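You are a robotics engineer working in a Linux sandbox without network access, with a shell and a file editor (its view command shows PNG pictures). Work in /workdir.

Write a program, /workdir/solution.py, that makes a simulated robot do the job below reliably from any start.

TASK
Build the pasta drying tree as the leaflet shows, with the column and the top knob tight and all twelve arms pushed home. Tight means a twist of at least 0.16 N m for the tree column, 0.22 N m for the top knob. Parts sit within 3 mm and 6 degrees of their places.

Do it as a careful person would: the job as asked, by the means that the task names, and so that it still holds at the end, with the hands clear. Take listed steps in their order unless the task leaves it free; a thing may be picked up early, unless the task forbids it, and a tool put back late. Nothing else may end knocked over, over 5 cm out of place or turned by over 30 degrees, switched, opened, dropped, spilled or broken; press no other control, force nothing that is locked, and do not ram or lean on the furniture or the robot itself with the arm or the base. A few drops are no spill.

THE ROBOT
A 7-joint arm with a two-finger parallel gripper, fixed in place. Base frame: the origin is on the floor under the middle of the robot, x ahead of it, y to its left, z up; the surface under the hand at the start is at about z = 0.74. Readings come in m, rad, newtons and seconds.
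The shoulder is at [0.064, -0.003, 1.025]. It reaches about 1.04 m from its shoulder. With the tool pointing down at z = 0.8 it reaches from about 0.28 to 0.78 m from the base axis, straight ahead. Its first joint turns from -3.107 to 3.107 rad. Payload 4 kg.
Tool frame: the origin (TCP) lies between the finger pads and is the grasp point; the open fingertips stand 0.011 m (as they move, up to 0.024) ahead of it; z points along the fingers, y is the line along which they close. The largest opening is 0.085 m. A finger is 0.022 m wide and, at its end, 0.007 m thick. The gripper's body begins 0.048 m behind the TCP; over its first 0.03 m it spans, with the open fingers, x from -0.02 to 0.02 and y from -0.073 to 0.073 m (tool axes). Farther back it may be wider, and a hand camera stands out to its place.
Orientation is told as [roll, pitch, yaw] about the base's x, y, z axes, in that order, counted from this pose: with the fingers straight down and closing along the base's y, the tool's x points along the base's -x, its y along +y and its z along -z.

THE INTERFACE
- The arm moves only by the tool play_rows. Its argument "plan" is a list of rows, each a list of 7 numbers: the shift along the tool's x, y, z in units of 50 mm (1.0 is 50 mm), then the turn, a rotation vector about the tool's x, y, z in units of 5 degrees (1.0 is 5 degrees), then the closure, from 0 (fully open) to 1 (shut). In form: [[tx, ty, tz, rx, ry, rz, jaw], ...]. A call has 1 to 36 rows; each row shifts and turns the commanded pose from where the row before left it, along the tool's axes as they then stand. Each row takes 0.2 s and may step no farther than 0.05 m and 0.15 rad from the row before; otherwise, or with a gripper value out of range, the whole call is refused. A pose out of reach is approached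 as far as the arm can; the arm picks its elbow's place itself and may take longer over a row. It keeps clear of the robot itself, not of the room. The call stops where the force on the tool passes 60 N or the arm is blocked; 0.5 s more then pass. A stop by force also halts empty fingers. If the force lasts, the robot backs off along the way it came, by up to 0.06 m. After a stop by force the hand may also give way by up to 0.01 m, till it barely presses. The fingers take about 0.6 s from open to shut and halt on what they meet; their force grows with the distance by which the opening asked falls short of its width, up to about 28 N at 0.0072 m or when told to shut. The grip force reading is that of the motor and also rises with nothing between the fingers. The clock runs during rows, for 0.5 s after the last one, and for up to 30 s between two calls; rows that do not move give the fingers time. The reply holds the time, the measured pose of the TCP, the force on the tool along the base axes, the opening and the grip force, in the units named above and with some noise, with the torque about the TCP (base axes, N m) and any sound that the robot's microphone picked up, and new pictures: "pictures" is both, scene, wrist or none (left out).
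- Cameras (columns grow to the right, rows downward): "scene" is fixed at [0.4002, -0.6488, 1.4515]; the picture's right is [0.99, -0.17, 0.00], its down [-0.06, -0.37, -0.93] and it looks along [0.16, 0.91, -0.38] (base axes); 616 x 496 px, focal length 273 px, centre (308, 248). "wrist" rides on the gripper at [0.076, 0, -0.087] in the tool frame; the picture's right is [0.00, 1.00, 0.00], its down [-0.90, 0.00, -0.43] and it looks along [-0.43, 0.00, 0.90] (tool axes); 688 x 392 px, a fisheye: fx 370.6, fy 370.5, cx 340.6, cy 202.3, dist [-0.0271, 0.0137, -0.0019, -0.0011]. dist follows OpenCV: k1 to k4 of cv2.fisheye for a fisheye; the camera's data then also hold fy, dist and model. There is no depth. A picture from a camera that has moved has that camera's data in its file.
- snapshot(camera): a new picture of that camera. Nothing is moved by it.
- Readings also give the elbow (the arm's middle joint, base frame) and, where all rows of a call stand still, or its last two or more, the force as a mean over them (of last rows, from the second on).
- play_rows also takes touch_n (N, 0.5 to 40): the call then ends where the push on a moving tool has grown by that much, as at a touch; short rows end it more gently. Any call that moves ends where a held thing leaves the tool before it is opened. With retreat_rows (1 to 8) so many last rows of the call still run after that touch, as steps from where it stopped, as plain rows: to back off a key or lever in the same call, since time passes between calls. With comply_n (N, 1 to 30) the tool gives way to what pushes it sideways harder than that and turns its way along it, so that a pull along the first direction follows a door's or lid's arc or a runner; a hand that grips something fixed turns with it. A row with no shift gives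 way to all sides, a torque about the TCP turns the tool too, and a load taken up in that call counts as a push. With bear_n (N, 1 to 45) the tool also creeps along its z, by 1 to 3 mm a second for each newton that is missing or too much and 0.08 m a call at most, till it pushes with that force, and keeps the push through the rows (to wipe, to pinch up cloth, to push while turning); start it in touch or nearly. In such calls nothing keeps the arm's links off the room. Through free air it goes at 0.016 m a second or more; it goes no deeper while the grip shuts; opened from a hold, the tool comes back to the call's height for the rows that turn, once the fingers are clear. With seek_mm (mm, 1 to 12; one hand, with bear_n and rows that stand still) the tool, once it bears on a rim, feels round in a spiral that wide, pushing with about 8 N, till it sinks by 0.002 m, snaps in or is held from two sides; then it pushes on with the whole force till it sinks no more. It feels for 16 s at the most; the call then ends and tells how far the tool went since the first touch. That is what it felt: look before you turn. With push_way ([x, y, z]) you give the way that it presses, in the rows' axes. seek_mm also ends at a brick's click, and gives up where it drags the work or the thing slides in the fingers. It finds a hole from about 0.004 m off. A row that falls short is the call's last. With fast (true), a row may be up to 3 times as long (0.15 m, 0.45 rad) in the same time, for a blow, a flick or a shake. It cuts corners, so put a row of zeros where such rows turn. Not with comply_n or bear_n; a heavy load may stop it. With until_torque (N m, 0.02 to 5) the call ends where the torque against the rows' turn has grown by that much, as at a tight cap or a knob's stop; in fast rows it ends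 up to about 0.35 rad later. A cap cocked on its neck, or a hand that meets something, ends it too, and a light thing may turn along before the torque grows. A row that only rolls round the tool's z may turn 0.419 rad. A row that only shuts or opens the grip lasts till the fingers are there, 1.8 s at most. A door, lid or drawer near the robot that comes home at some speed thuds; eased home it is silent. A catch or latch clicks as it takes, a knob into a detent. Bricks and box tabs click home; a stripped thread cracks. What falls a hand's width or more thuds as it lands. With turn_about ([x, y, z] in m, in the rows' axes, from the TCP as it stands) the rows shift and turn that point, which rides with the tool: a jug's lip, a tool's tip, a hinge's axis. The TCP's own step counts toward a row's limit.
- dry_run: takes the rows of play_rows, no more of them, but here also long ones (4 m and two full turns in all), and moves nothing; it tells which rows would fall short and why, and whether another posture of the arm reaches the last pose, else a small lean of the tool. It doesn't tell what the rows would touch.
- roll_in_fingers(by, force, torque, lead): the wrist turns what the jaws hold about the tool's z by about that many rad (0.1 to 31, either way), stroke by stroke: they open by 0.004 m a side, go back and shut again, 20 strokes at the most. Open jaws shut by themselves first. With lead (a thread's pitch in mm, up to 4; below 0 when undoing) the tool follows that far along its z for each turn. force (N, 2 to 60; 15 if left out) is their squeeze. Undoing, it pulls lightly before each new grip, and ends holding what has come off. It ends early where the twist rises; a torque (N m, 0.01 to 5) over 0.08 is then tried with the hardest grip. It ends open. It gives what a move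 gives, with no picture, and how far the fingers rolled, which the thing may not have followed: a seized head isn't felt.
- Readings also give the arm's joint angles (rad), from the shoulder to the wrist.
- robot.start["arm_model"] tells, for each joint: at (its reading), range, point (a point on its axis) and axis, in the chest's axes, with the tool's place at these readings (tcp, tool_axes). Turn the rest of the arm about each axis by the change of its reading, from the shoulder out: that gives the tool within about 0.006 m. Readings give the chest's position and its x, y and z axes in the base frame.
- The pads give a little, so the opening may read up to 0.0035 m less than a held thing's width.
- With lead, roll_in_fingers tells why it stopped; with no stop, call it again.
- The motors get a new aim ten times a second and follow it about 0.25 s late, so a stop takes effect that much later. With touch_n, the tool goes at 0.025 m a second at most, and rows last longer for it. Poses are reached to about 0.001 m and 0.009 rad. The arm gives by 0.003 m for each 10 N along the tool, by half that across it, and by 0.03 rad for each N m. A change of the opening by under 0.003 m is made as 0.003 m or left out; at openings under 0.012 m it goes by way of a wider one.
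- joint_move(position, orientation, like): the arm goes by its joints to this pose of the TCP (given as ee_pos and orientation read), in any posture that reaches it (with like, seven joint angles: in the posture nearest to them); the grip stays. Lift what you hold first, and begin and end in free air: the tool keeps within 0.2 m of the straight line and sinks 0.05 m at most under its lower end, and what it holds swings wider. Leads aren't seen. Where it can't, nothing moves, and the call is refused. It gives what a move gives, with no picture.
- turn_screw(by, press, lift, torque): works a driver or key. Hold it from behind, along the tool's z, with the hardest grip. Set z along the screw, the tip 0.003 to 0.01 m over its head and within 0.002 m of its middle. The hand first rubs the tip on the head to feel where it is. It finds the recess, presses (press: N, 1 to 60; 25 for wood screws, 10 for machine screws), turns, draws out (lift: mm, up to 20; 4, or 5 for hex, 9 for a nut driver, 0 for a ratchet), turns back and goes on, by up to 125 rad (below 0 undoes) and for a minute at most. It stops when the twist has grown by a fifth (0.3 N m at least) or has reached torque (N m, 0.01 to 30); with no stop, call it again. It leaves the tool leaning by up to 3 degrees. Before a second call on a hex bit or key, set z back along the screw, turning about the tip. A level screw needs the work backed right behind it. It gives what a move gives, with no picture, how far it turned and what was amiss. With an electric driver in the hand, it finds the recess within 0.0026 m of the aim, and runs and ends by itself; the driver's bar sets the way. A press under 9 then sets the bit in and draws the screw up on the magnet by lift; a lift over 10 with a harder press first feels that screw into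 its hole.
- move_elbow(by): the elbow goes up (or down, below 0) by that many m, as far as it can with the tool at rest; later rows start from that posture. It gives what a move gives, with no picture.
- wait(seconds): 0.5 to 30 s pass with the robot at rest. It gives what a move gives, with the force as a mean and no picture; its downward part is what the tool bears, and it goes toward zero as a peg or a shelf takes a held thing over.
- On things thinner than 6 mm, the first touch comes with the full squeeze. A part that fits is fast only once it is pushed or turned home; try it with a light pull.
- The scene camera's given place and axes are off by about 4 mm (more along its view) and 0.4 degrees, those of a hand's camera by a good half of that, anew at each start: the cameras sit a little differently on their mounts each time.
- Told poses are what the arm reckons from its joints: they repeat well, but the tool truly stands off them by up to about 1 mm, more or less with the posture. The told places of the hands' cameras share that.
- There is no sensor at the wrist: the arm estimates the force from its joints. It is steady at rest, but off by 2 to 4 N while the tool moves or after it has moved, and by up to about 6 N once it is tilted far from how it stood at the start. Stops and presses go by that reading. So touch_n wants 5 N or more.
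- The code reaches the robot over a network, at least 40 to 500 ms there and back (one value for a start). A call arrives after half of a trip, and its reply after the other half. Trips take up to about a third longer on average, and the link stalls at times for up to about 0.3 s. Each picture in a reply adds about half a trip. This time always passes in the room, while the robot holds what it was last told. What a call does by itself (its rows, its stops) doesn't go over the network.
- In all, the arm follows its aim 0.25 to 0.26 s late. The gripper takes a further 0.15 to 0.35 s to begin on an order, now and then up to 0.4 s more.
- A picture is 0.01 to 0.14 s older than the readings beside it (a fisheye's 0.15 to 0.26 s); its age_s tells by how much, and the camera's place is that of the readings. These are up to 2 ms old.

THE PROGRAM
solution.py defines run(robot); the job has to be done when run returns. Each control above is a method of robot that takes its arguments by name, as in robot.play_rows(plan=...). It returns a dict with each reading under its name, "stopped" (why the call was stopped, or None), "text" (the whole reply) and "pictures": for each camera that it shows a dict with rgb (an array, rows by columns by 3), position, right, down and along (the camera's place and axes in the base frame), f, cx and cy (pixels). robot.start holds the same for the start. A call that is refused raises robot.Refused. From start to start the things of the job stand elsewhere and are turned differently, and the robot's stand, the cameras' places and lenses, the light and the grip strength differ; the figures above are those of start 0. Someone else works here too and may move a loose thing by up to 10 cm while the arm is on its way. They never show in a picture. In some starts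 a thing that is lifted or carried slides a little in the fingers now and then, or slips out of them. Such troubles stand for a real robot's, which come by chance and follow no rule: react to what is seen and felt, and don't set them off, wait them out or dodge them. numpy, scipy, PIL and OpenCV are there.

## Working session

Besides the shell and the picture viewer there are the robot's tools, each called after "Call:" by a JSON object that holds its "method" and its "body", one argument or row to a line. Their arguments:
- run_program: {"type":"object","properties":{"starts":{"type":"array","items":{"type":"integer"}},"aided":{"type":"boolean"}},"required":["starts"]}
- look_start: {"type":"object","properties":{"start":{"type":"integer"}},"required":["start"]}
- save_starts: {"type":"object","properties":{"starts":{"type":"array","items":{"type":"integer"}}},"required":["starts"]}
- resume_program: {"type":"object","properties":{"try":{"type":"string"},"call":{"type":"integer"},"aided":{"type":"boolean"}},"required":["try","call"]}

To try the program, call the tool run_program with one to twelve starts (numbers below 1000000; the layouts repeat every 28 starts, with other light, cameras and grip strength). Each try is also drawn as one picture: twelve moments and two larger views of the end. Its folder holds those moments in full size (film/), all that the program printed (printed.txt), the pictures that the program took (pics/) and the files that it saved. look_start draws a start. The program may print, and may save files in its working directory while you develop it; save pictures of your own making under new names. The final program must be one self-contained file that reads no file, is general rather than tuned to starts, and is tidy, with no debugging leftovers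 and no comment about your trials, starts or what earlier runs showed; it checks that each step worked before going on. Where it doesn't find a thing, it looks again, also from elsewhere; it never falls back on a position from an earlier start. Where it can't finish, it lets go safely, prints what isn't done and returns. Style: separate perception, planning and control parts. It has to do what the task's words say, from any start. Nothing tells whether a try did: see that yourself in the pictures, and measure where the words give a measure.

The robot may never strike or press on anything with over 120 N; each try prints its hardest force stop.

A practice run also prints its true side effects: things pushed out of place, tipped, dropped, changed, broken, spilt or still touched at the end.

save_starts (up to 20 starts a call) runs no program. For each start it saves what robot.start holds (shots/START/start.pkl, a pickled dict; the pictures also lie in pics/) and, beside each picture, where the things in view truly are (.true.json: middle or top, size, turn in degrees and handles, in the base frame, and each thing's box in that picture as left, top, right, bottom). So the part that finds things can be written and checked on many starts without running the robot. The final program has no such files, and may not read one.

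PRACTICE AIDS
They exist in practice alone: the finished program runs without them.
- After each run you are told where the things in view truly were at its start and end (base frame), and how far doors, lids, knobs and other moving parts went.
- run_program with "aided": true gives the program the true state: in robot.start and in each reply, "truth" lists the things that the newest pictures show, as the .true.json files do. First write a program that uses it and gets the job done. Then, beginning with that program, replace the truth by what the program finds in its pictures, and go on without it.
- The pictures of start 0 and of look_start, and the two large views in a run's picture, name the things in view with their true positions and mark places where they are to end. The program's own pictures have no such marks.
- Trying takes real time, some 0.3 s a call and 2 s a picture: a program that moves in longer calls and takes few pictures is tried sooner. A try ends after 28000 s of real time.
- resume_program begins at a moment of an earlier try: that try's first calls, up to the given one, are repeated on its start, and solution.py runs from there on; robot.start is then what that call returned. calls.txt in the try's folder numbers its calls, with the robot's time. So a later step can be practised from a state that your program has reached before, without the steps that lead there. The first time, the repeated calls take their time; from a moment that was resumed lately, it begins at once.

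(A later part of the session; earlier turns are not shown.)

```bash
cd /workdir; cat src/60*.py src/70*.py
```

```text
# ======================================================================================
# Control: rows for the arm and the fingers
# ======================================================================================

class Arm:
    """Turns poses and paths into rows, and keeps the latest readings and what is in the hand."""

    SHIFT_UNIT, TURN_UNIT, MAX_ROWS = 0.05, np.radians(5), 36

    def __init__(self, robot):
        self.robot = robot
        self.kin = Kinematics(robot.start)
        self.closure, self.held = 0.0, None
        self.read(robot.start)
        self.aim = self.pose

    def read(self, reply):
        self.reply = reply
        self.pose = Pose(np.array(reply["ee_pos"]),
                         Rotation.from_euler("xyz", reply["orientation"]).as_matrix() @ TOOL_DOWN)
        self.opening = reply["width"]
        self.force = np.array(reply.get("mean force", reply["force"]))

    def call(self, control, **arguments):
        try:
            self.read(getattr(self.robot, control)(**arguments))
        except self.robot.Refused as refusal:
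            raise Trouble(f"the robot refused {control}: {refusal}") from refusal
        return self.reply["stopped"]

    def posture(self):
        """The elbow-up posture for the present pose, on the winding that the wrist really has."""
        q = self.kin.inverse(self.pose)
        roll = self.reply["joint angles"][6]
        q[5] = roll + wrap(q[5] - roll)
        return q

    def load(self):
        return self.held.part(self.pose)

    def spheres(self, opening=None):
        """Spheres round the hand, opened to this width if that is wider, and round what it holds."""
        hand = hand_spheres(max(self.opening, opening or 0.0))
        return np.vstack([hand, self.held.spheres()]) if self.held else hand

    def grips(self, kind):
        """Whether the fingers are as far apart as a part of this kind is wide."""
        return abs(self.opening - kind.grip_width + 0.001) < 0.004

    def play(self, poses, **options):
        """Steps the commanded pose through the poses; returns why it stopped early, or None."""
        poses = self.line(self.aim, poses[0], 0.049, 0.148) + poses[1:]
        for first in range(0, len(poses), self.MAX_ROWS):
            aims = [self.aim, *poses[first:first + self.MAX_ROWS]]
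            rows = [np.r_[one.local(other.p) / self.SHIFT_UNIT, turn_vector(one.R.T @ other.R) / self.TURN_UNIT,
                          self.closure].tolist() for one, other in itertools.pairwise(aims)]
            stop = self.call("play_rows", plan=rows, **options)
            shift, turn = aims[-1].gap(self.pose)
            stop = stop or (FELL_SHORT if shift > 0.015 or turn > 0.05 else None)
            self.aim = self.pose if stop else aims[-1]
            if self.held and (self.opening < 0.004 or "left the tool" in (stop or "")):
                kind, self.held = self.held.kind, None
                raise Lost(f"the {kind.name} has left the fingers")
            if stop:
                return stop
        return None

    def line(self, start, goal, step=0.04, turn=0.13):
        """Poses along the straight line, at most one step apart."""
        shift, angle = start.gap(goal)
        count = int(max(1, np.ceil(shift / step), np.ceil(angle / turn)))
        return [start.towards(goal, (i + 1) / count) for i in range(count)]

    def push(self, goal, step=0.003, **options):
        """Goes straight towards a goal at which something may be in the way."""
        return self.play(self.line(self.aim, goal, step) + [goal], **options)

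    def move(self, goal, step=0.02):
        """Goes straight to a goal through free air."""
        if stop := self.play(self.line(self.aim, goal, step) + [goal]):
            raise Trouble(f"a straight move was stopped: {stop}")
        self.settle()

    def settle(self):
        """In free air, takes the measured pose as a hint of where the commanded one really is."""
        self.aim = self.aim.towards(self.pose, 0.6)

    def travel(self, goal, obstacles, opening=None):
        """Goes to the goal round the obstacles; empty fingers take on the opening on the way."""
        q_goal = self.kin.inverse(goal)
        if self.kin.margin(q_goal) < -0.06:
            raise NoWay("a pose is out of reach")
        spheres = self.spheres(None if self.held else opening)
        for _ in range(3):
            self.keep_elbow_up()
            legs = RoadMap(self.kin, self.posture(), q_goal, spheres, obstacles).legs()
            if legs is None:
                raise NoWay("there is no clear path to a pose")
            if opening is not None and not self.held:
                self.closure = self.closure_for(opening)
            stop = self.follow(self.paced(legs, goal), obstacles)
            if stop not in (None, FELL_SHORT):
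                raise Trouble(f"the arm was stopped on its way: {stop}")
            if self.pose.gap(goal)[0] < 0.008 and stop is None:
                return
        raise NoWay("the arm fell short of a pose")

    def follow(self, poses, obstacles):
        """Plays a path; where the arm's links pass near something, in short stretches with the elbow kept up."""
        postures = self.kin.inverse(stack(poses))
        tight = self.kin.link_clearance(postures, obstacles).min() < 0.045
        for stretch in np.array_split(np.arange(len(poses)), -(-len(poses) // 7) if tight else 1):
            if stop := self.play([poses[i] for i in stretch]):
                return stop
            self.settle()
            self.keep_elbow_up(self.kin.ELBOW_PLAY if tight else 0.08)
        return None

    def paced(self, legs, goal):
        """Row poses along dense legs, with a rest at each corner."""
        poses = []
        for leg in legs:
            shifts = np.linalg.norm(np.diff(leg.p, axis=0), axis=1) / 0.04
            turns = np.linalg.norm(turn_vector(leg.R[1:] @ np.swapaxes(leg.R[:-1], 1, 2)), axis=1) / 0.13
            effort = np.r_[0, np.cumsum(np.maximum(shifts, turns))]
            for mark in np.linspace(0, effort[-1], int(np.ceil(effort[-1])) + 1)[1:]:
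                index = np.interp(mark, effort, np.arange(len(effort)))
                low = min(int(index), len(effort) - 2)
                pose = leg[low].towards(leg[low + 1], index - low)
                poses += self.line(poses[-1] if poses else self.aim, pose, 0.049, 0.148)
            poses += poses[-1:]
        return poses[:-1] + self.line(poses[-1] if poses else self.aim, goal) + [goal]

    def keep_elbow_up(self, slack=0.08):
        """Paths are planned for the elbow at its highest, but it drifts aside as the arm moves."""
        if np.linalg.norm(self.kin.forward(self.posture())[0] - self.reply["elbow"]) > slack:
            self.call("move_elbow", by=0.3)
            self.settle()

    @staticmethod
    def closure_for(opening):
        return float(np.clip(1 - opening / MAX_OPENING, 0, 1))

    def grip(self, opening):
        self.closure = self.closure_for(opening)
        self.play([self.aim])

    def roll(self, angle, pitch):
        """Rolls what is between the fingers clockwise down a thread; returns how far, and whether it stopped."""
        stop = self.call("roll_in_fingers", by=angle, force=20, torque=0.1, lead=1000 * pitch)
        self.aim, self.closure = self.pose, self.closure_for(self.opening)
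        return self.reply["fingers rolled"], bool(stop)

    def picture(self):
        """A picture of the hand camera, taken once the arm is at rest."""
        self.play([self.aim], pictures="wrist")
        return self.reply["pictures"]["wrist"]


# ======================================================================================
# Control: looking
# ======================================================================================

class Eyes:
    """Takes the hand camera to where it is needed and keeps the scene up to date."""

    SWEEP_STEP, SWEEP_HEIGHT, SAFE_HEIGHT = np.radians(17), 1.175, 1.04
    SWEEPS = ((0.52, 0.0, 0.0), (0.44, 0.5, 0.35), (0.56, 0.25, -0.3), (0.38, 0.75, 0.0))
    HOLE_CONTRAST, TREE_MOVED, TREE_TURNED = 0.17, 0.0025, np.radians(3)

    def __init__(self, arm, scene, planner):
        self.arm, self.kin, self.scene, self.planner = arm, arm.kin, scene, planner
        self.camera, self.latest = HandCamera(), None
        self.bearings, self.sweeps = [], 0

    def look(self):
        """A view from where the hand is, without what the held part hides."""
        picture = self.arm.picture()
        if self.camera.table_tint is None:
            self.camera.learn_tint([picture])
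        self.latest = View(self.camera, picture, self.arm.opening)
        return self.latest.without([self.arm.load()] if self.arm.held else [])

    def look_from(self, poses, costs, opening=None):
        """A view from the best of the poses that can be reached."""
        spheres = self.arm.spheres(None if self.arm.held else opening)
        poses = self.planner.best_viewpoints(stack(poses), np.array(costs), spheres, self.arm.posture())
        for pose in poses[:2] + poses[3:40:8]:
            with contextlib.suppress(NoWay):
                self.arm.travel(pose, self.scene.obstacles(), opening)
                return self.look()
        raise NoWay("there is no room to look from")

    def look_at(self, point, side, slant, distance, spread=np.pi, aims=((0.35, 0.0),)):
        """A view of the point, as nearly as there is room from this side, at this slant and from so far."""
        options = list(itertools.product(
            np.arange(-spread, spread + 0.01, np.pi / 12), (0, -0.15, 0.15, -0.35), (0, 0.04, 0.09, 0.16), aims))
        poses = [aimed_at(point, side + a, slant + b, distance + c, *aim) for a, b, c, aim in options]
        return self.look_from(poses, [abs(a) + 1.5 * abs(b) + 5 * c for a, b, c, _ in options])

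    def look_down_on(self, point, turn, distance):
        """A view from straight above, with the camera on this side as seen from the robot."""
        options = list(itertools.product(np.radians(np.arange(-150, 151, 15)), (0.3, 0.15, 0.45), (0, 0.05, 0.12, 0.2)))
        poses = [aimed_at(point, self.kin.bearing_of(point) + a, 0.0, distance + c, b) for a, b, c in options]
        return self.look_from(poses, [abs(a - turn) + abs(b - 0.3) + 8 * c for a, b, c in options], MAX_OPENING)

    def look_across(self, part):
        """Two views of a part on the table, one from either side of it."""
        across = bearing(part.pose.axis) + np.pi / 2
        self.arm.grip(MAX_OPENING / 2)
        return [self.look_at(part.middle, across + turn, 0.4, 0.22, aims=((0.3, 0.0), (0.3, 0.4), (0.3, -0.4)))
                for turn in (0, np.pi)]

    # ---- the table

    def station(self, at, distance, twist, height):
        return holding(CAMERA_PLACE, at_height(self.kin.shoulder + distance * heading(at), height),
                       tool_axes(at - np.pi / 2 + twist))

    def first_sweep(self):
        """Views along an arc over the table: to the left, then to the right, as far as the table goes."""
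        arm, views, self.bearings = self.arm, [], []
        arm.move(Pose(at_height(arm.pose.p, max(arm.pose.p[2], self.SAFE_HEIGHT + 0.06)), arm.pose.R))
        first, (distance, _, twist) = self.kin.bearing_of(arm.pose.p), self.SWEEPS[0]
        for steps, ahead in ((range(8), (0.45, 2.0)), (range(-1, -8, -1), (-1.0, 0.08))):
            for at in first + self.SWEEP_STEP * np.array(steps):
                arm.travel(self.station(at, distance, twist, self.SWEEP_HEIGHT), [Wall(self.SAFE_HEIGHT * UP, UP)])
                views.append(self.look())
                self.bearings.append(at)
                seen = wrap(self.kin.bearing_of(table_points(views[-1:], self.kin.shoulder)) - at)
                if np.sum((seen > ahead[0]) & (seen < ahead[1])) < 200:
                    break
        self.camera.learn_tint([view.picture for view in views])
        return [View(self.camera, view.picture, MAX_OPENING) for view in views]

    def sweep(self):
        """Views along the arc again, each time from somewhere else."""
        self.sweeps += 1
        distance, phase, twist = self.SWEEPS[self.sweeps % len(self.SWEEPS)]
        height = max([self.SWEEP_HEIGHT] + [part.reversed().p[2] + 0.14 for part in self.scene.mounted])
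        bearings, views = np.sort(self.bearings) + (phase - 0.5) * self.SWEEP_STEP, []
        options = list(itertools.product((0, 0.06), (0, 0.05)))
        for at in bearings[::1 if self.kin.bearing_of(self.arm.pose.p) < bearings.mean() else -1]:
            with contextlib.suppress(NoWay):
                poses = [self.station(at, distance - less, twist, height + rise) for less, rise in options]
                views.append(self.look_from(poses, [8 * (less + rise) for less, rise in options], MAX_OPENING))
        if not views:
            raise Trouble("there is no way to look over the table")
        return views

    def survey(self):
        """Finds the table and all that is on it, and the camera's mounting error."""
        scene, views = self.scene, self.first_sweep()
        scene.table = find_table(views, scene.shoulder)
        scene.leaflet = find_leaflet(views, scene.table)
        scene.racks = find_racks([view.without(scene.screens()) for view in views], scene.table)
        finder = Finder(views, scene)
        bases = finder.standing(BASE)
        if not (bases and finder.standing(COLUMN)):
            views += self.sweep()
        self.calibrate(bases[:1] + finder.standing(HUB)[:3], views)
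        self.take_stock(views)
        views += [self.look_down_on(scene.base.middle, turn, distance)
                  for turn, distance in ((-2.2, 0.33), (-1.6, 0.22), (0.0, 0.22), (1.6, 0.22), (2.2, 0.33))]
        self.calibrate([scene.base] + scene.of_kind(HUB) + scene.of_kind(SPACER), views)
        self.take_stock(views)

    def calibrate(self, parts, views):
        fit = OutlineFit(parts, [sliding(0.01)] * len(parts), views, calibrate=True)
        fit.run(0.012)
        fit.run(0.004)

    def take_stock(self, views):
        """Finds the racks, the base, the tree on it and the parts that are still loose."""
        scene = self.scene
        scene.racks = find_racks([view.without(scene.screens()) for view in views], scene.table) or scene.racks
        bases = Finder(views, replace(scene, mounted=[])).standing(BASE, 0.35 if scene.mounted else 0.6)
        if not scene.mounted:
            if not bases:
                raise Lost("the base was not found")
            scene.base = bases[0]
        else:
            if bases and level_distance(bases[0].middle, scene.base.middle) > 0.004:
                scene.move_tree(bases[0].middle - scene.base.middle)
            self.check_tree()
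            if not all(arm.support for arm in scene.built(ARM)):
                self.inspect_arms()
        scene.loose = []
        for kind, count in KIT.items():
            if left := count - len(scene.built(kind)) - bool(self.arm.held and self.arm.held.kind is kind):
                scene.loose += sorted(Finder(views, scene).all_of(kind, left), key=scene.trust, reverse=True)[:left]
        trace("stock", ' '.join(f"{part.kind.name[0]}{part.support:.2f}" + ('' if part.plumb or part.kind is ARM else f'{part.middle.round(3)}{part.pose.axis.round(2)}') for part in scene.loose))

    # ---- single parts

    def refit(self, part, views):
        """A better estimate of a loose part, which takes its place in the scene."""
        views = [view.without([thing for thing in self.scene.mounted if thing.middle[2] > part.middle[2]])
                 for view in views]
        if part.plumb:
            shift = sighted(part, views, 0.5)
            better = None if shift is None else replace(part, pose=part.pose.shifted(shift))
        else:
            better = seen_lying(part, views)
        if better is None or better.support < 0.4 or part.kind is ARM and self.scene.is_rail(better):
            self.scene.misses.append(part.middle)
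            raise Lost(f"the {part.kind.name} is no longer where it was seen")
        trace("refit", part.kind.name, better.support, (better.middle - part.middle) * 1e3, better.middle)
        self.scene.loose[self.scene.loose.index(part)] = better
        return better

    def hole_turn(self, hub, views):
        """The turn that brings the hub's x onto one of its holes, or None if they are not seen."""
        turn, contrast = hole_yaw(hub, views)
        trace("   yaw", np.degrees(turn), contrast, np.degrees(bearing(hub.pose.R[:, 0]) + turn) % 90)
        return turn if contrast > self.HOLE_CONTRAST else None

    def check_held(self):
        """Takes the pose of the part in the hand from the latest view; an arm has to sit about as it was taken."""
        arm, expected = self.arm, self.arm.load()
        sitting = expected.kind is ARM and sitting_in_hand(expected, arm.pose, self.latest, self.scene.woodwork())
        found = sitting or seen_in_hand(expected, arm.pose, self.latest)
        trace("held", found.kind.name, support(expected, [self.latest]), found.support, "foot",
              expected.pose.local(found.pose.p) @ expected.pose.R.T @ arm.pose.R * 1e3, "tip",
              np.degrees(turn_vector(found.pose.R @ expected.pose.R.T) @ arm.pose.R[:, 1]), arm.opening * 1e3)
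        if sitting or found.support > 0.33:
            arm.held = Held(found.kind, found.pose.inverse() @ arm.pose)
        if not arm.grips(found.kind) or found.kind is ARM and not sitting:
            raise BadGrip(f"the {found.kind.name} has shifted in the fingers")

    # ---- the tree

    def past_arms(self, view):
        """The view without the arms that may hide a part of the trunk."""
        towards = unit(at_height(view.pose.p - self.scene.base.pose.p, 0))
        return view.without([arm for arm in self.scene.built(ARM) if arm.pose.axis @ towards > -0.35])

    def track(self, part, view):
        """Shifts the tree to where the view shows this part of it; returns how far, infinite if it is not seen."""
        shift = sighted(part, [self.past_arms(view)], 0.45, 0.7)
        if shift is None:
            return np.inf
        self.scene.move_tree(shift)
        return np.linalg.norm(shift)

    def trunk(self):
        """What is known to stand on the axis of the tree, as one part."""
        parts = [part for part in self.scene.built(COLUMN, HUB, SPACER) if part.support]
        return stacked(parts) if parts else self.scene.base

    def check_tree(self):
        """Looks from two sides for where the tree stands, for its last part and for the holes of its hubs.

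        Returns whether the holes of all hubs were seen.
        """
        scene, hubs, last = self.scene, self.scene.built(HUB), self.scene.built(COLUMN, HUB, SPACER, KNOB)[-1]
        point = scene.on_axis(min(last.pose.p[2], stack_height(1)) + 0.014 + 0.04 * (last.kind is COLUMN))
        views = [self.look_at(point, bearing(self.arm.pose.world(CAMERA_PLACE) - point), 1.0, 0.21)]
        views.append(self.look_at(point, bearing(views[0].pose.p - point) - np.copysign(1.3, self.arm.posture()[5]),
                                  1.0, 0.21))
        views = [self.past_arms(view) for view in views]
        shift = sighted(self.trunk(), views, 0.5)
        if shift is None:
            raise Lost("the tree is no longer where it was seen")
        scene.move_tree(shift)
        trace("tree", shift * 1e3, scene.base.pose.p)
        if not last.support:
            last.support = float(sighted(last, views, 0.33) is not None)
            scene.mounted = [part for part in scene.mounted if part is not last or last.support]
        turns = {hub: turn for hub in scene.built(HUB) if (turn := self.hole_turn(hub, views)) is not None}
        self.turn_hubs(turns)
        return len(turns) == len(hubs)

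    def turn_hubs(self, turns):
        """Takes over measured turns of hubs; hubs that the knob locks can only turn with the whole tree."""
        common = np.median(list(turns.values())) if turns and self.scene.built(KNOB) else 0.0
        common *= abs(common) > self.TREE_TURNED
        self.scene.move_tree(turn=common)
        for hub, turn in turns.items():
            hub.pose = hub.pose @ spin(turn - common)

    def confirm(self, part):
        """Checks that a part that was put on the axis of the tree is there."""
        if not part.support:
            view = self.look()
            part.support = float(sighted(part, [view], 0.4) is not None)
            if not part.support or self.track(self.trunk(), view) > self.TREE_MOVED:
                self.check_tree()
        if not part.support:
            raise Lost(f"the {part.kind.name} is not on the tree")

    def sight_post(self, post):
        """Looks past the held part at the base or the rod below; returns whether the hand had to go elsewhere."""
        view = self.look()
        self.check_held()
        moved = self.track(post, view.without(self.scene.built(HUB, SPACER)))
        if post.kind is BASE and moved == np.inf:
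            raise Lost("the base is no longer where it was seen")
        if post.kind is BASE or moved <= self.TREE_MOVED:
            return False
        self.check_tree()
        return True

    def measure_hole(self, hub, way):
        """Looks past the held arm at the hole that faces this way; returns its pose as it is seen."""
        aims = list(itertools.product((0.55, 0.35), (-0.3, 0.3)))
        self.look_at(hub.middle + HUB.radius * way, bearing(way), 0.92, 0.22, np.pi / 4, aims)
        self.check_held()
        view = self.past_arms(self.latest.without([self.arm.load()]))
        if self.track(self.trunk(), view) > self.TREE_MOVED:
            self.check_tree()
        offset = hole_offset(hub, max(hole_poses(hub.pose), key=lambda hole: hole.axis @ way).axis, view)
        if offset is None:
            self.check_tree()
        turn, rise = offset or (0.0, 0.0)
        self.turn_hubs({hub: turn})
        return max(self.scene.free_holes(hub), key=lambda hole: hole.axis @ way).shifted(rise * UP)

    def hanging_in(self, hole, views):
        """The arm that the views show in this hole, or None."""
        core = self.scene.built(HUB, SPACER, KNOB)
        arm = seen_in_hole(hole, [view.without(core) for view in views])
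        trace("   hanging", arm.support, self.scene.protrusion(arm) * 1e3, np.degrees(np.arcsin(-arm.pose.axis[2])),
              np.degrees(wrap(bearing(arm.pose.axis) - bearing(hole.axis))))
        return arm if arm.support > 0.3 else None

    def inspect_arms(self):
        """Looks down on all four sides of the tree and takes the arms as they are seen in their holes."""
        scene, hubs = self.scene, self.scene.built(HUB)
        views = [self.look_down_on(hole.advanced(0.11).p, wrap(self.arm.posture()[5]), 0.27)
                 for hole in hole_poses(hubs[1].pose)]
        shift = sighted(self.trunk(), [self.past_arms(view.without(scene.built(KNOB))) for view in views], 0.4)
        if shift is not None:
            scene.move_tree(shift)
        arms = [self.hanging_in(hole, views) for hub in hubs for hole in hole_poses(hub.pose)]
        scene.mounted = scene.built(COLUMN, HUB, SPACER, KNOB) + [arm for arm in arms if arm]
```

```bash
cd /workdir; cat src/80*.py
```

```text
# ======================================================================================
# Control: handling the parts
# ======================================================================================

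class Hands:
    """Picks parts up, fits them and lets them go."""

    def __init__(self, arm, eyes):
        self.arm, self.eyes, self.scene, self.planner = arm, eyes, eyes.scene, eyes.planner

    def go(self, pose, opening=None):
        self.arm.travel(pose, self.scene.obstacles(), opening)

    # ---- taking and leaving

    def fetch(self, kind, targets):
        """Sees to it that a part of this kind is held with a grasp that suits one of the targets."""
        arm, planner = self.arm, self.planner
        if arm.held and arm.held.kind is kind and planner.placings(arm.held, targets, arm.posture()):
            return
        if arm.held:
            self.put_aside()
        placing = planner.placing_table(kind, targets)
        if placing.max() <= 0:
            raise NoWay(f"the place of the {kind.name} cannot be reached")
        for _ in range(4):
            if self.pick_up(kind, placing):
                return
            if self.pick_up(kind, planner.placing_table(kind, planner.free_places(kind, arm.pose.p)[::4])):
                self.put_aside()
            elif parts := self.scene.of_kind(kind):
                self.shove(max(parts, key=self.scene.trust))
            else:
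                break
        raise Lost(f"no {kind.name} is seen where it can be picked up")

    def pick_up(self, kind, placing):
        """Picks up a part with a grasp that suits placing; returns whether there was room to take one."""
        arm, planner = self.arm, self.planner
        for _ in range(4):
            if not (pick := planner.next_pick(kind, placing, arm.posture())):
                break
            trace("pick", kind.name, pick.score, "lean", np.arccos(-pick.grasp.axis[2]), pick.grasp.p * 1e3)
            views = self.examine(pick)
            part = self.eyes.refit(pick.part, views)
            if pick := planner.best_pick(part, placing, arm.posture()):
                trace("   anew", pick.score, pick.opening * 1e3, "lean", np.arccos(-pick.grasp.axis[2]), pick.grasp.p * 1e3)
                if kind is HUB:
                    pick = pick.spun(self.eyes.hole_turn(Part(HUB, pick.frame), views) or 0.0)
                self.lift(pick)
                return True
        return False

    def examine(self, pick):
        """Close views of the part to be picked; the last one is from the start of the pick."""
        kind, views = pick.part.kind, []
        start = pick.tool.advanced(-self.planner.BACK_OFF)
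        if not pick.part.plumb:
            options = list(itertools.product((-0.09, 0.09, -0.06, 0.06, 0.0), (0.02, 0.07, 0.14)))
            poses = [start.shifted(aside * start.R[:, 1] + rise * UP) for aside, rise in options]
            costs = [3 * rise - 6 * abs(aside) for aside, rise in options]
            views.append(self.eyes.look_from(poses, costs, pick.opening))
        elif kind is HUB and unit(start.world(CAMERA_PLACE) - pick.part.middle)[2] > 0.75:
            views.append(self.eyes.look_at(pick.part.middle, bearing(start.R[:, 0]), 0.9, 0.18))
        self.go(start, pick.opening)
        return views + [self.eyes.look()]

    def lift(self, pick):
        part, start = pick.part, pick.tool.advanced(-self.planner.BACK_OFF)
        if np.any(np.array([*self.arm.pose.gap(start), abs(self.arm.opening - pick.opening)]) > (0.02, 0.12, 0.005)):
            self.go(start, pick.opening)
        try:
            self.take_hold(part.kind, pick.frame, pick.grasp)
        except Lost:
            self.scene.misses.append(part.middle)
            raise
        self.scene.loose.remove(part)
        self.arm.move(self.arm.aim.shifted(self.planner.LIFT * UP), step=0.012)

    def shove(self, part):
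        """Pushes a part that cannot be picked up towards where it can, and looks where it has gone."""
        arm, eyes = self.arm, self.eyes
        part = eyes.refit(part, eyes.look_across(part))
        push, (above, start, touch, end) = ShovePlanner(self.planner, part).plan()
        trace("shove", part.middle * 1e3, start.p * 1e3, push.length * push.way * 1e3, start.R.T.ravel())
        arm.grip(0)
        self.go(above)
        for pose in (start, touch, end):
            if arm.push(pose, step=0.004, touch_n=7):
                break
        trace("shoved", (arm.pose.p - end.p) * 1e3, arm.force)
        arm.move(arm.pose.shifted(-0.004 * push.way))
        arm.move(arm.aim.shifted(above.p - start.p))
        eyes.take_stock(eyes.look_across(push.outcome(part)) + eyes.sweep())

    def approach(self, pose):
        """Brings the open fingers round a part, the last stretch ready to stop at a touch."""
        self.arm.move(pose.advanced(-0.03))
        if self.arm.push(pose, step=0.005, touch_n=9) and self.arm.pose.gap(pose)[0] > 0.003:
            self.arm.move(pose.advanced(-0.05))
            raise Lost("the fingers met something on their way to a part")

    def close_on(self, kind):
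        self.arm.grip(0)
        if not self.arm.grips(kind):
            width = self.arm.opening
            self.let_go(kind)
            raise Lost(f"the fingers closed to {1000 * width:.0f} mm and not on the {kind.name}")

    def take_hold(self, kind, frame, hold):
        """Grasps a part with this pose, so that it can be carried."""
        self.approach(frame @ hold)
        self.close_on(kind)
        error = (frame @ hold).inverse() @ self.arm.pose
        self.arm.held = Held(kind, hold @ Pose(error.p * (1, 0, 1), about(1, turn_vector(error.R)[1])))

    def let_go(self, kind):
        """Opens the fingers and draws them back."""
        self.arm.held = None
        self.arm.grip(open_width(kind))
        self.arm.move(self.arm.aim.advanced(-self.planner.RETREAT), step=0.012)

    def bring(self, targets):
        """Carries the held part to the way in of one of the targets; returns the part's pose at that target."""
        held = self.arm.held
        for target, frame in self.planner.placings(held, targets, self.arm.posture())[:6]:
            with contextlib.suppress(NoWay):
                self.go((frame @ held.grasp).shifted(target.way_out))
                return frame
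        raise BadGrip(f"the {held.kind.name} cannot be brought to its place as it is held")

    def put_aside(self):
        """Sets the held part down on a free spot of the table; on its side if it cannot be stood up as it is held."""
        arm, held = self.arm, self.arm.held
        try:
            frame = self.bring(self.planner.free_places(held.kind, arm.pose.p))
        except BadGrip:
            frame = self.bring(self.planner.free_places(held.kind, arm.pose.p, on_side=True))
        arm.move((frame @ held.grasp).shifted(0.03 * UP), step=0.012)
        arm.push((frame @ held.grasp).shifted(-(SET_DOWN_GAP + 0.003) * UP), step=0.004, touch_n=6)
        arm.push(arm.pose.shifted(0.002 * UP))
        self.scene.loose.append(Part(held.kind, frame.shifted(-SET_DOWN_GAP * UP), 1.0))
        self.let_go(held.kind)

    # ---- the parts on the axis of the tree

    def foot_height(self):
        return self.arm.load().pose.p[2]

    def hover(self, target, post):
        """Brings the held part over the post, which has to be seen there; returns the part's pose at the target."""
        def centred(pose):
            return Pose(self.scene.on_axis(pose.p[2]), pose.R)

        frame = self.bring([target])
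        if self.eyes.sight_post(post):
            frame = self.bring([replace(target, pose=centred(target.pose))])
        return centred(frame)

    def find_post(self, frame, top, depth):
        """Lowers the held part until the post with this top is in its bore; returns its tool pose at the frame."""
        arm = self.arm
        across = unit(at_height(arm.pose.R[:, 1], 0))
        for offset in search_offsets(0.0018 * np.cross(UP, across), 0.0018 * across, 25):
            seated = (frame @ arm.held.grasp).shifted(offset)
            above = seated.shifted((top + 0.005 - frame.p[2]) * UP)
            arm.move(above)
            arm.push(above.shifted(-(0.005 + depth) * UP), step=0.003, touch_n=6)
            trace("peck", offset * 1e3, (self.foot_height() - top) * 1e3, arm.force)
            if self.foot_height() < top - min(0.009, (top - frame.p[2]) / 2):
                return seated
            arm.move(above)
        arm.move(above.shifted(0.02 * UP))
        raise Lost(f"the {arm.held.kind.name} does not go on its post")

    def lower(self, seated, rest):
        """Lowers the held part along its post until something bears it at about this height."""
        for _ in range(3):
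            self.arm.push(seated.shifted(-0.007 * UP), step=0.005, touch_n=8)
            if self.foot_height() < rest + 0.006:
                break

    def mount(self, kind, post, rest, yaw=0.0):
        """Fetches a part and leaves it on the post, with its foot at the height rest."""
        arm, top = self.arm, post.pose.p[2] + post.kind.length
        target = Target(upright(self.scene.on_axis(rest), yaw), (top + 0.025 - rest) * UP, kind is HUB)
        self.fetch(kind, [target])
        frame = target.pose
        try:
            frame = self.hover(target, post)
            seated = self.find_post(frame, top, min(0.015, top - rest + 0.0065))
            if top - rest > FREE_DROP + 0.001:
                self.lower(seated, rest)
            trace("rest", (self.foot_height() - rest) * 1e3, arm.force)
            if self.foot_height() < rest - 0.0045:
                arm.move(arm.pose.shifted((top + 0.025 - self.foot_height()) * UP))
                raise Lost(f"there is nothing under the {kind.name}")
            arm.push(arm.pose.shifted(0.0012 * UP))
        except Lost:
            if arm.held or level_distance(arm.pose.p, frame.p) > 0.05:
                raise
        self.scene.mounted.append(Part(kind, frame))
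        self.let_go(kind)

    def reach_round(self, part, holds, turn):
        """Brings the open fingers round a mounted part for turning it; earlier holds are preferred."""
        frame, hold = self.planner.mounted_grip(
            part, stack(holds), 0.1 * np.arange(len(holds)), self.arm.posture(), turn)
        self.go((frame @ hold).advanced(-self.planner.RETREAT), max(open_width(part.kind), 0.04))
        self.approach(frame @ hold)
        return frame, hold

    def turn_hub(self, hub, turn):
        """Turns a hub that sits on the rod."""
        holds = [grasp(HUB, lean, -0.005, level, high)
                 for lean, level in ((1.4, 0.013), (1.2, 0.01), (1.0, 0.007), (0.8, 0.004)) for high in (False, True)]
        frame, hold = self.reach_round(hub, holds, turn)
        self.close_on(HUB)
        self.arm.play([frame @ spin(angle) @ hold for angle in np.linspace(0, turn, int(abs(turn) / 0.06) + 2)[1:]])
        hub.pose = hub.pose @ spin(turn)
        self.let_go(HUB)

    def spin_down(self, part, hold, kind, most):
        """Rolls a part down its thread by something of this kind at its top, until the twist rises or by most."""
        self.reach_round(part, [hold], -1.5)
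        rolled, stopped = 0.0, False
        while rolled < most - 2 and not stopped:
            self.arm.keep_elbow_up(0.05)
            angle, stopped = self.arm.roll(min(most - rolled, 12.0), THREAD_PITCH)
            trace("rolled", angle, stopped, self.arm.pose.p)
            rolled += max(angle, 1.0)
        self.let_go(kind)

    def tighten(self, part, holds, torque, stroke):
        """Turns a part slowly, grip after grip; returns whether twice in a row a short turn met the torque."""
        arm, firm = self.arm, 0
        frame, hold = self.reach_round(part, holds, -stroke)
        for count in itertools.count():
            self.close_on(part.kind)
            stop = arm.play([frame @ spin(-angle) @ hold for angle in np.arange(0.04, stroke, 0.04)], until_torque=torque)
            turned = -turn_vector(arm.pose.R @ (frame @ hold).R.T)[2]
            trace("tighten", turned, stop, arm.reply["ft_torque"], arm.force)
            met = bool(stop) and stop != FELL_SHORT
            firm = firm + 1 if met and turned < 0.35 else 0
            if firm == 2 or count >= (9 if met else 3):
                self.let_go(part.kind)
                return firm == 2
            arm.grip(open_width(part.kind))
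            arm.play([frame @ spin(-angle) @ hold for angle in np.linspace(turned, 0, int(abs(turned) / 0.1) + 2)[1:]])

    # ---- the arms

    def plug_in(self, hub):
        """Fetches an arm and pushes it home in a free hole of the hub."""
        arm, scene = self.arm, self.scene
        targets = [hole_target(hole) for hole in scene.free_holes(hub)]
        self.fetch(ARM, targets)
        self.eyes.look()
        self.eyes.check_held()
        options = self.planner.placings(arm.held, targets, arm.posture())
        if not options:
            raise BadGrip("the arm cannot be brought to a hole as it is held")
        hole = self.eyes.measure_hole(hub, options[0][0].pose.axis)
        frame = self.bring([hole_target(hole)])
        with contextlib.suppress(Lost):
            if not Insertion(arm, frame).from_outside():
                raise Trouble("the arm does not go into its hole")
        self.release_in(hole)

    def release_in(self, hole):
        """Lets an arm go in a hole and looks whether it is home; if in doubt, also from above."""
        scene = self.scene
        scene.mounted.append(hanging(hole))
        self.let_go(ARM)
        seen = self.eyes.hanging_in(hole, [self.eyes.look()])
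        if seen and seen.support > 0.45 and scene.protrusion(seen) < 2 * PROTRUSION:
            scene.mounted[-1] = seen
        else:
            self.eyes.inspect_arms()
            if not any(part.distance(hole.advanced(0.04).p) < 0.004 for part in scene.built(ARM)):
                raise Lost("the arm is not in its hole")

    def push_home(self, part):
        """Takes hold of an arm that stands out of its hole and pushes it to the bottom."""
        holes = [hole for hub in self.scene.built(HUB) for hole in hole_poses(hub.pose)]
        hole = min(holes, key=lambda hole: part.distance(hole.advanced(0.03).p))
        part.support = 0.0
        frame, hold = self.planner.mounted_grip(part, *grasp_choices(ARM), self.arm.posture())
        self.go((frame @ hold).advanced(-self.planner.RETREAT), open_width(ARM))
        self.take_hold(ARM, frame, hold)
        out = max(self.scene.protrusion(part), 0.0)
        self.scene.mounted.remove(part)
        with contextlib.suppress(Lost):
            Insertion(self.arm, frame.advanced(-out)).from_inside()
        self.release_in(hole)


class Insertion:
    """Pushes the held arm into a hole by feel; frame is its pose at the bottom. Depths count from there outwards.

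    Resistance is the force reading plus a share for how far the tool lags behind its aim, which is less noisy.
    """

    OUTSIDE, ENTERED, NEARLY, PRESSED, FORCED = 0.025, 0.014, 0.0025, -0.0025, -0.0065
    STIFFNESS, TOUCH, BOTTOM = 1500.0, 3.9, 4.8

    def __init__(self, arm, frame):
        self.arm, self.way, self.home = arm, frame.axis, frame @ arm.held.grasp
        self.tare()

    def tare(self):
        self.free_force, self.free_lag = self.arm.force, self.arm.pose.p - self.arm.aim.p

    @property
    def depth(self):
        return (self.arm.pose.p - self.free_lag - self.home.p) @ self.way

    def press(self, depth, step=0.002):
        """Aims the tip at this depth; returns the resistance."""
        self.arm.push(self.home.shifted(depth * self.way), step)
        force = self.arm.force - self.free_force
        trace("   press", depth * 1e3, "at", self.depth * 1e3, "F",
              np.array([force @ self.way, force @ np.cross(UP, self.way), force[2]]))
        return force @ self.way + self.STIFFNESS * (self.depth - depth)

    def give_way(self):
        """Follows the sideways force, which would wedge the arm in the hole."""
        force = self.arm.force - self.free_force
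        aside = force - (force @ self.way) * self.way
        self.home = self.home.shifted(0.0004 * max(np.linalg.norm(aside) - 1.5, 0) * unit(aside))

    def ease_off(self):
        """Takes the push off: a tree that is let go while it is tipped flings the arm out."""
        for _ in range(5):
            if self.press(self.depth - 0.0005) < self.TOUCH:
                break

    def from_outside(self):
        """Feels for the hole and pushes on to its bottom; returns whether it got there, else it draws out."""
        first = self.home
        for offset in search_offsets(0.0018 * UP, 0.0018 * np.cross(UP, self.way), 13):
            self.home = first.shifted(offset)
            self.press(self.OUTSIDE, 0.006)
            self.tare()
            trace("probe", offset * 1e3)
            if self.press(self.ENTERED) < self.TOUCH and self.from_inside():
                return True
            self.press(self.OUTSIDE, 0.005)
        self.press(0.035, 0.006)
        return False

    def from_inside(self):
        """Pushes on until something resists; returns whether that was at the depth of the bottom."""
        for depth in np.arange(self.NEARLY, max(self.depth - 0.002, 2 * self.NEARLY), 0.006)[::-1]:
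            self.give_way()
            if (nearly := self.press(depth, 0.004)) > self.TOUCH:
                self.ease_off()
                return False
        self.give_way()
        felt = any(self.press(depth) - nearly > self.BOTTOM for depth in (self.PRESSED, self.FORCED))
        self.ease_off()
        return felt
```

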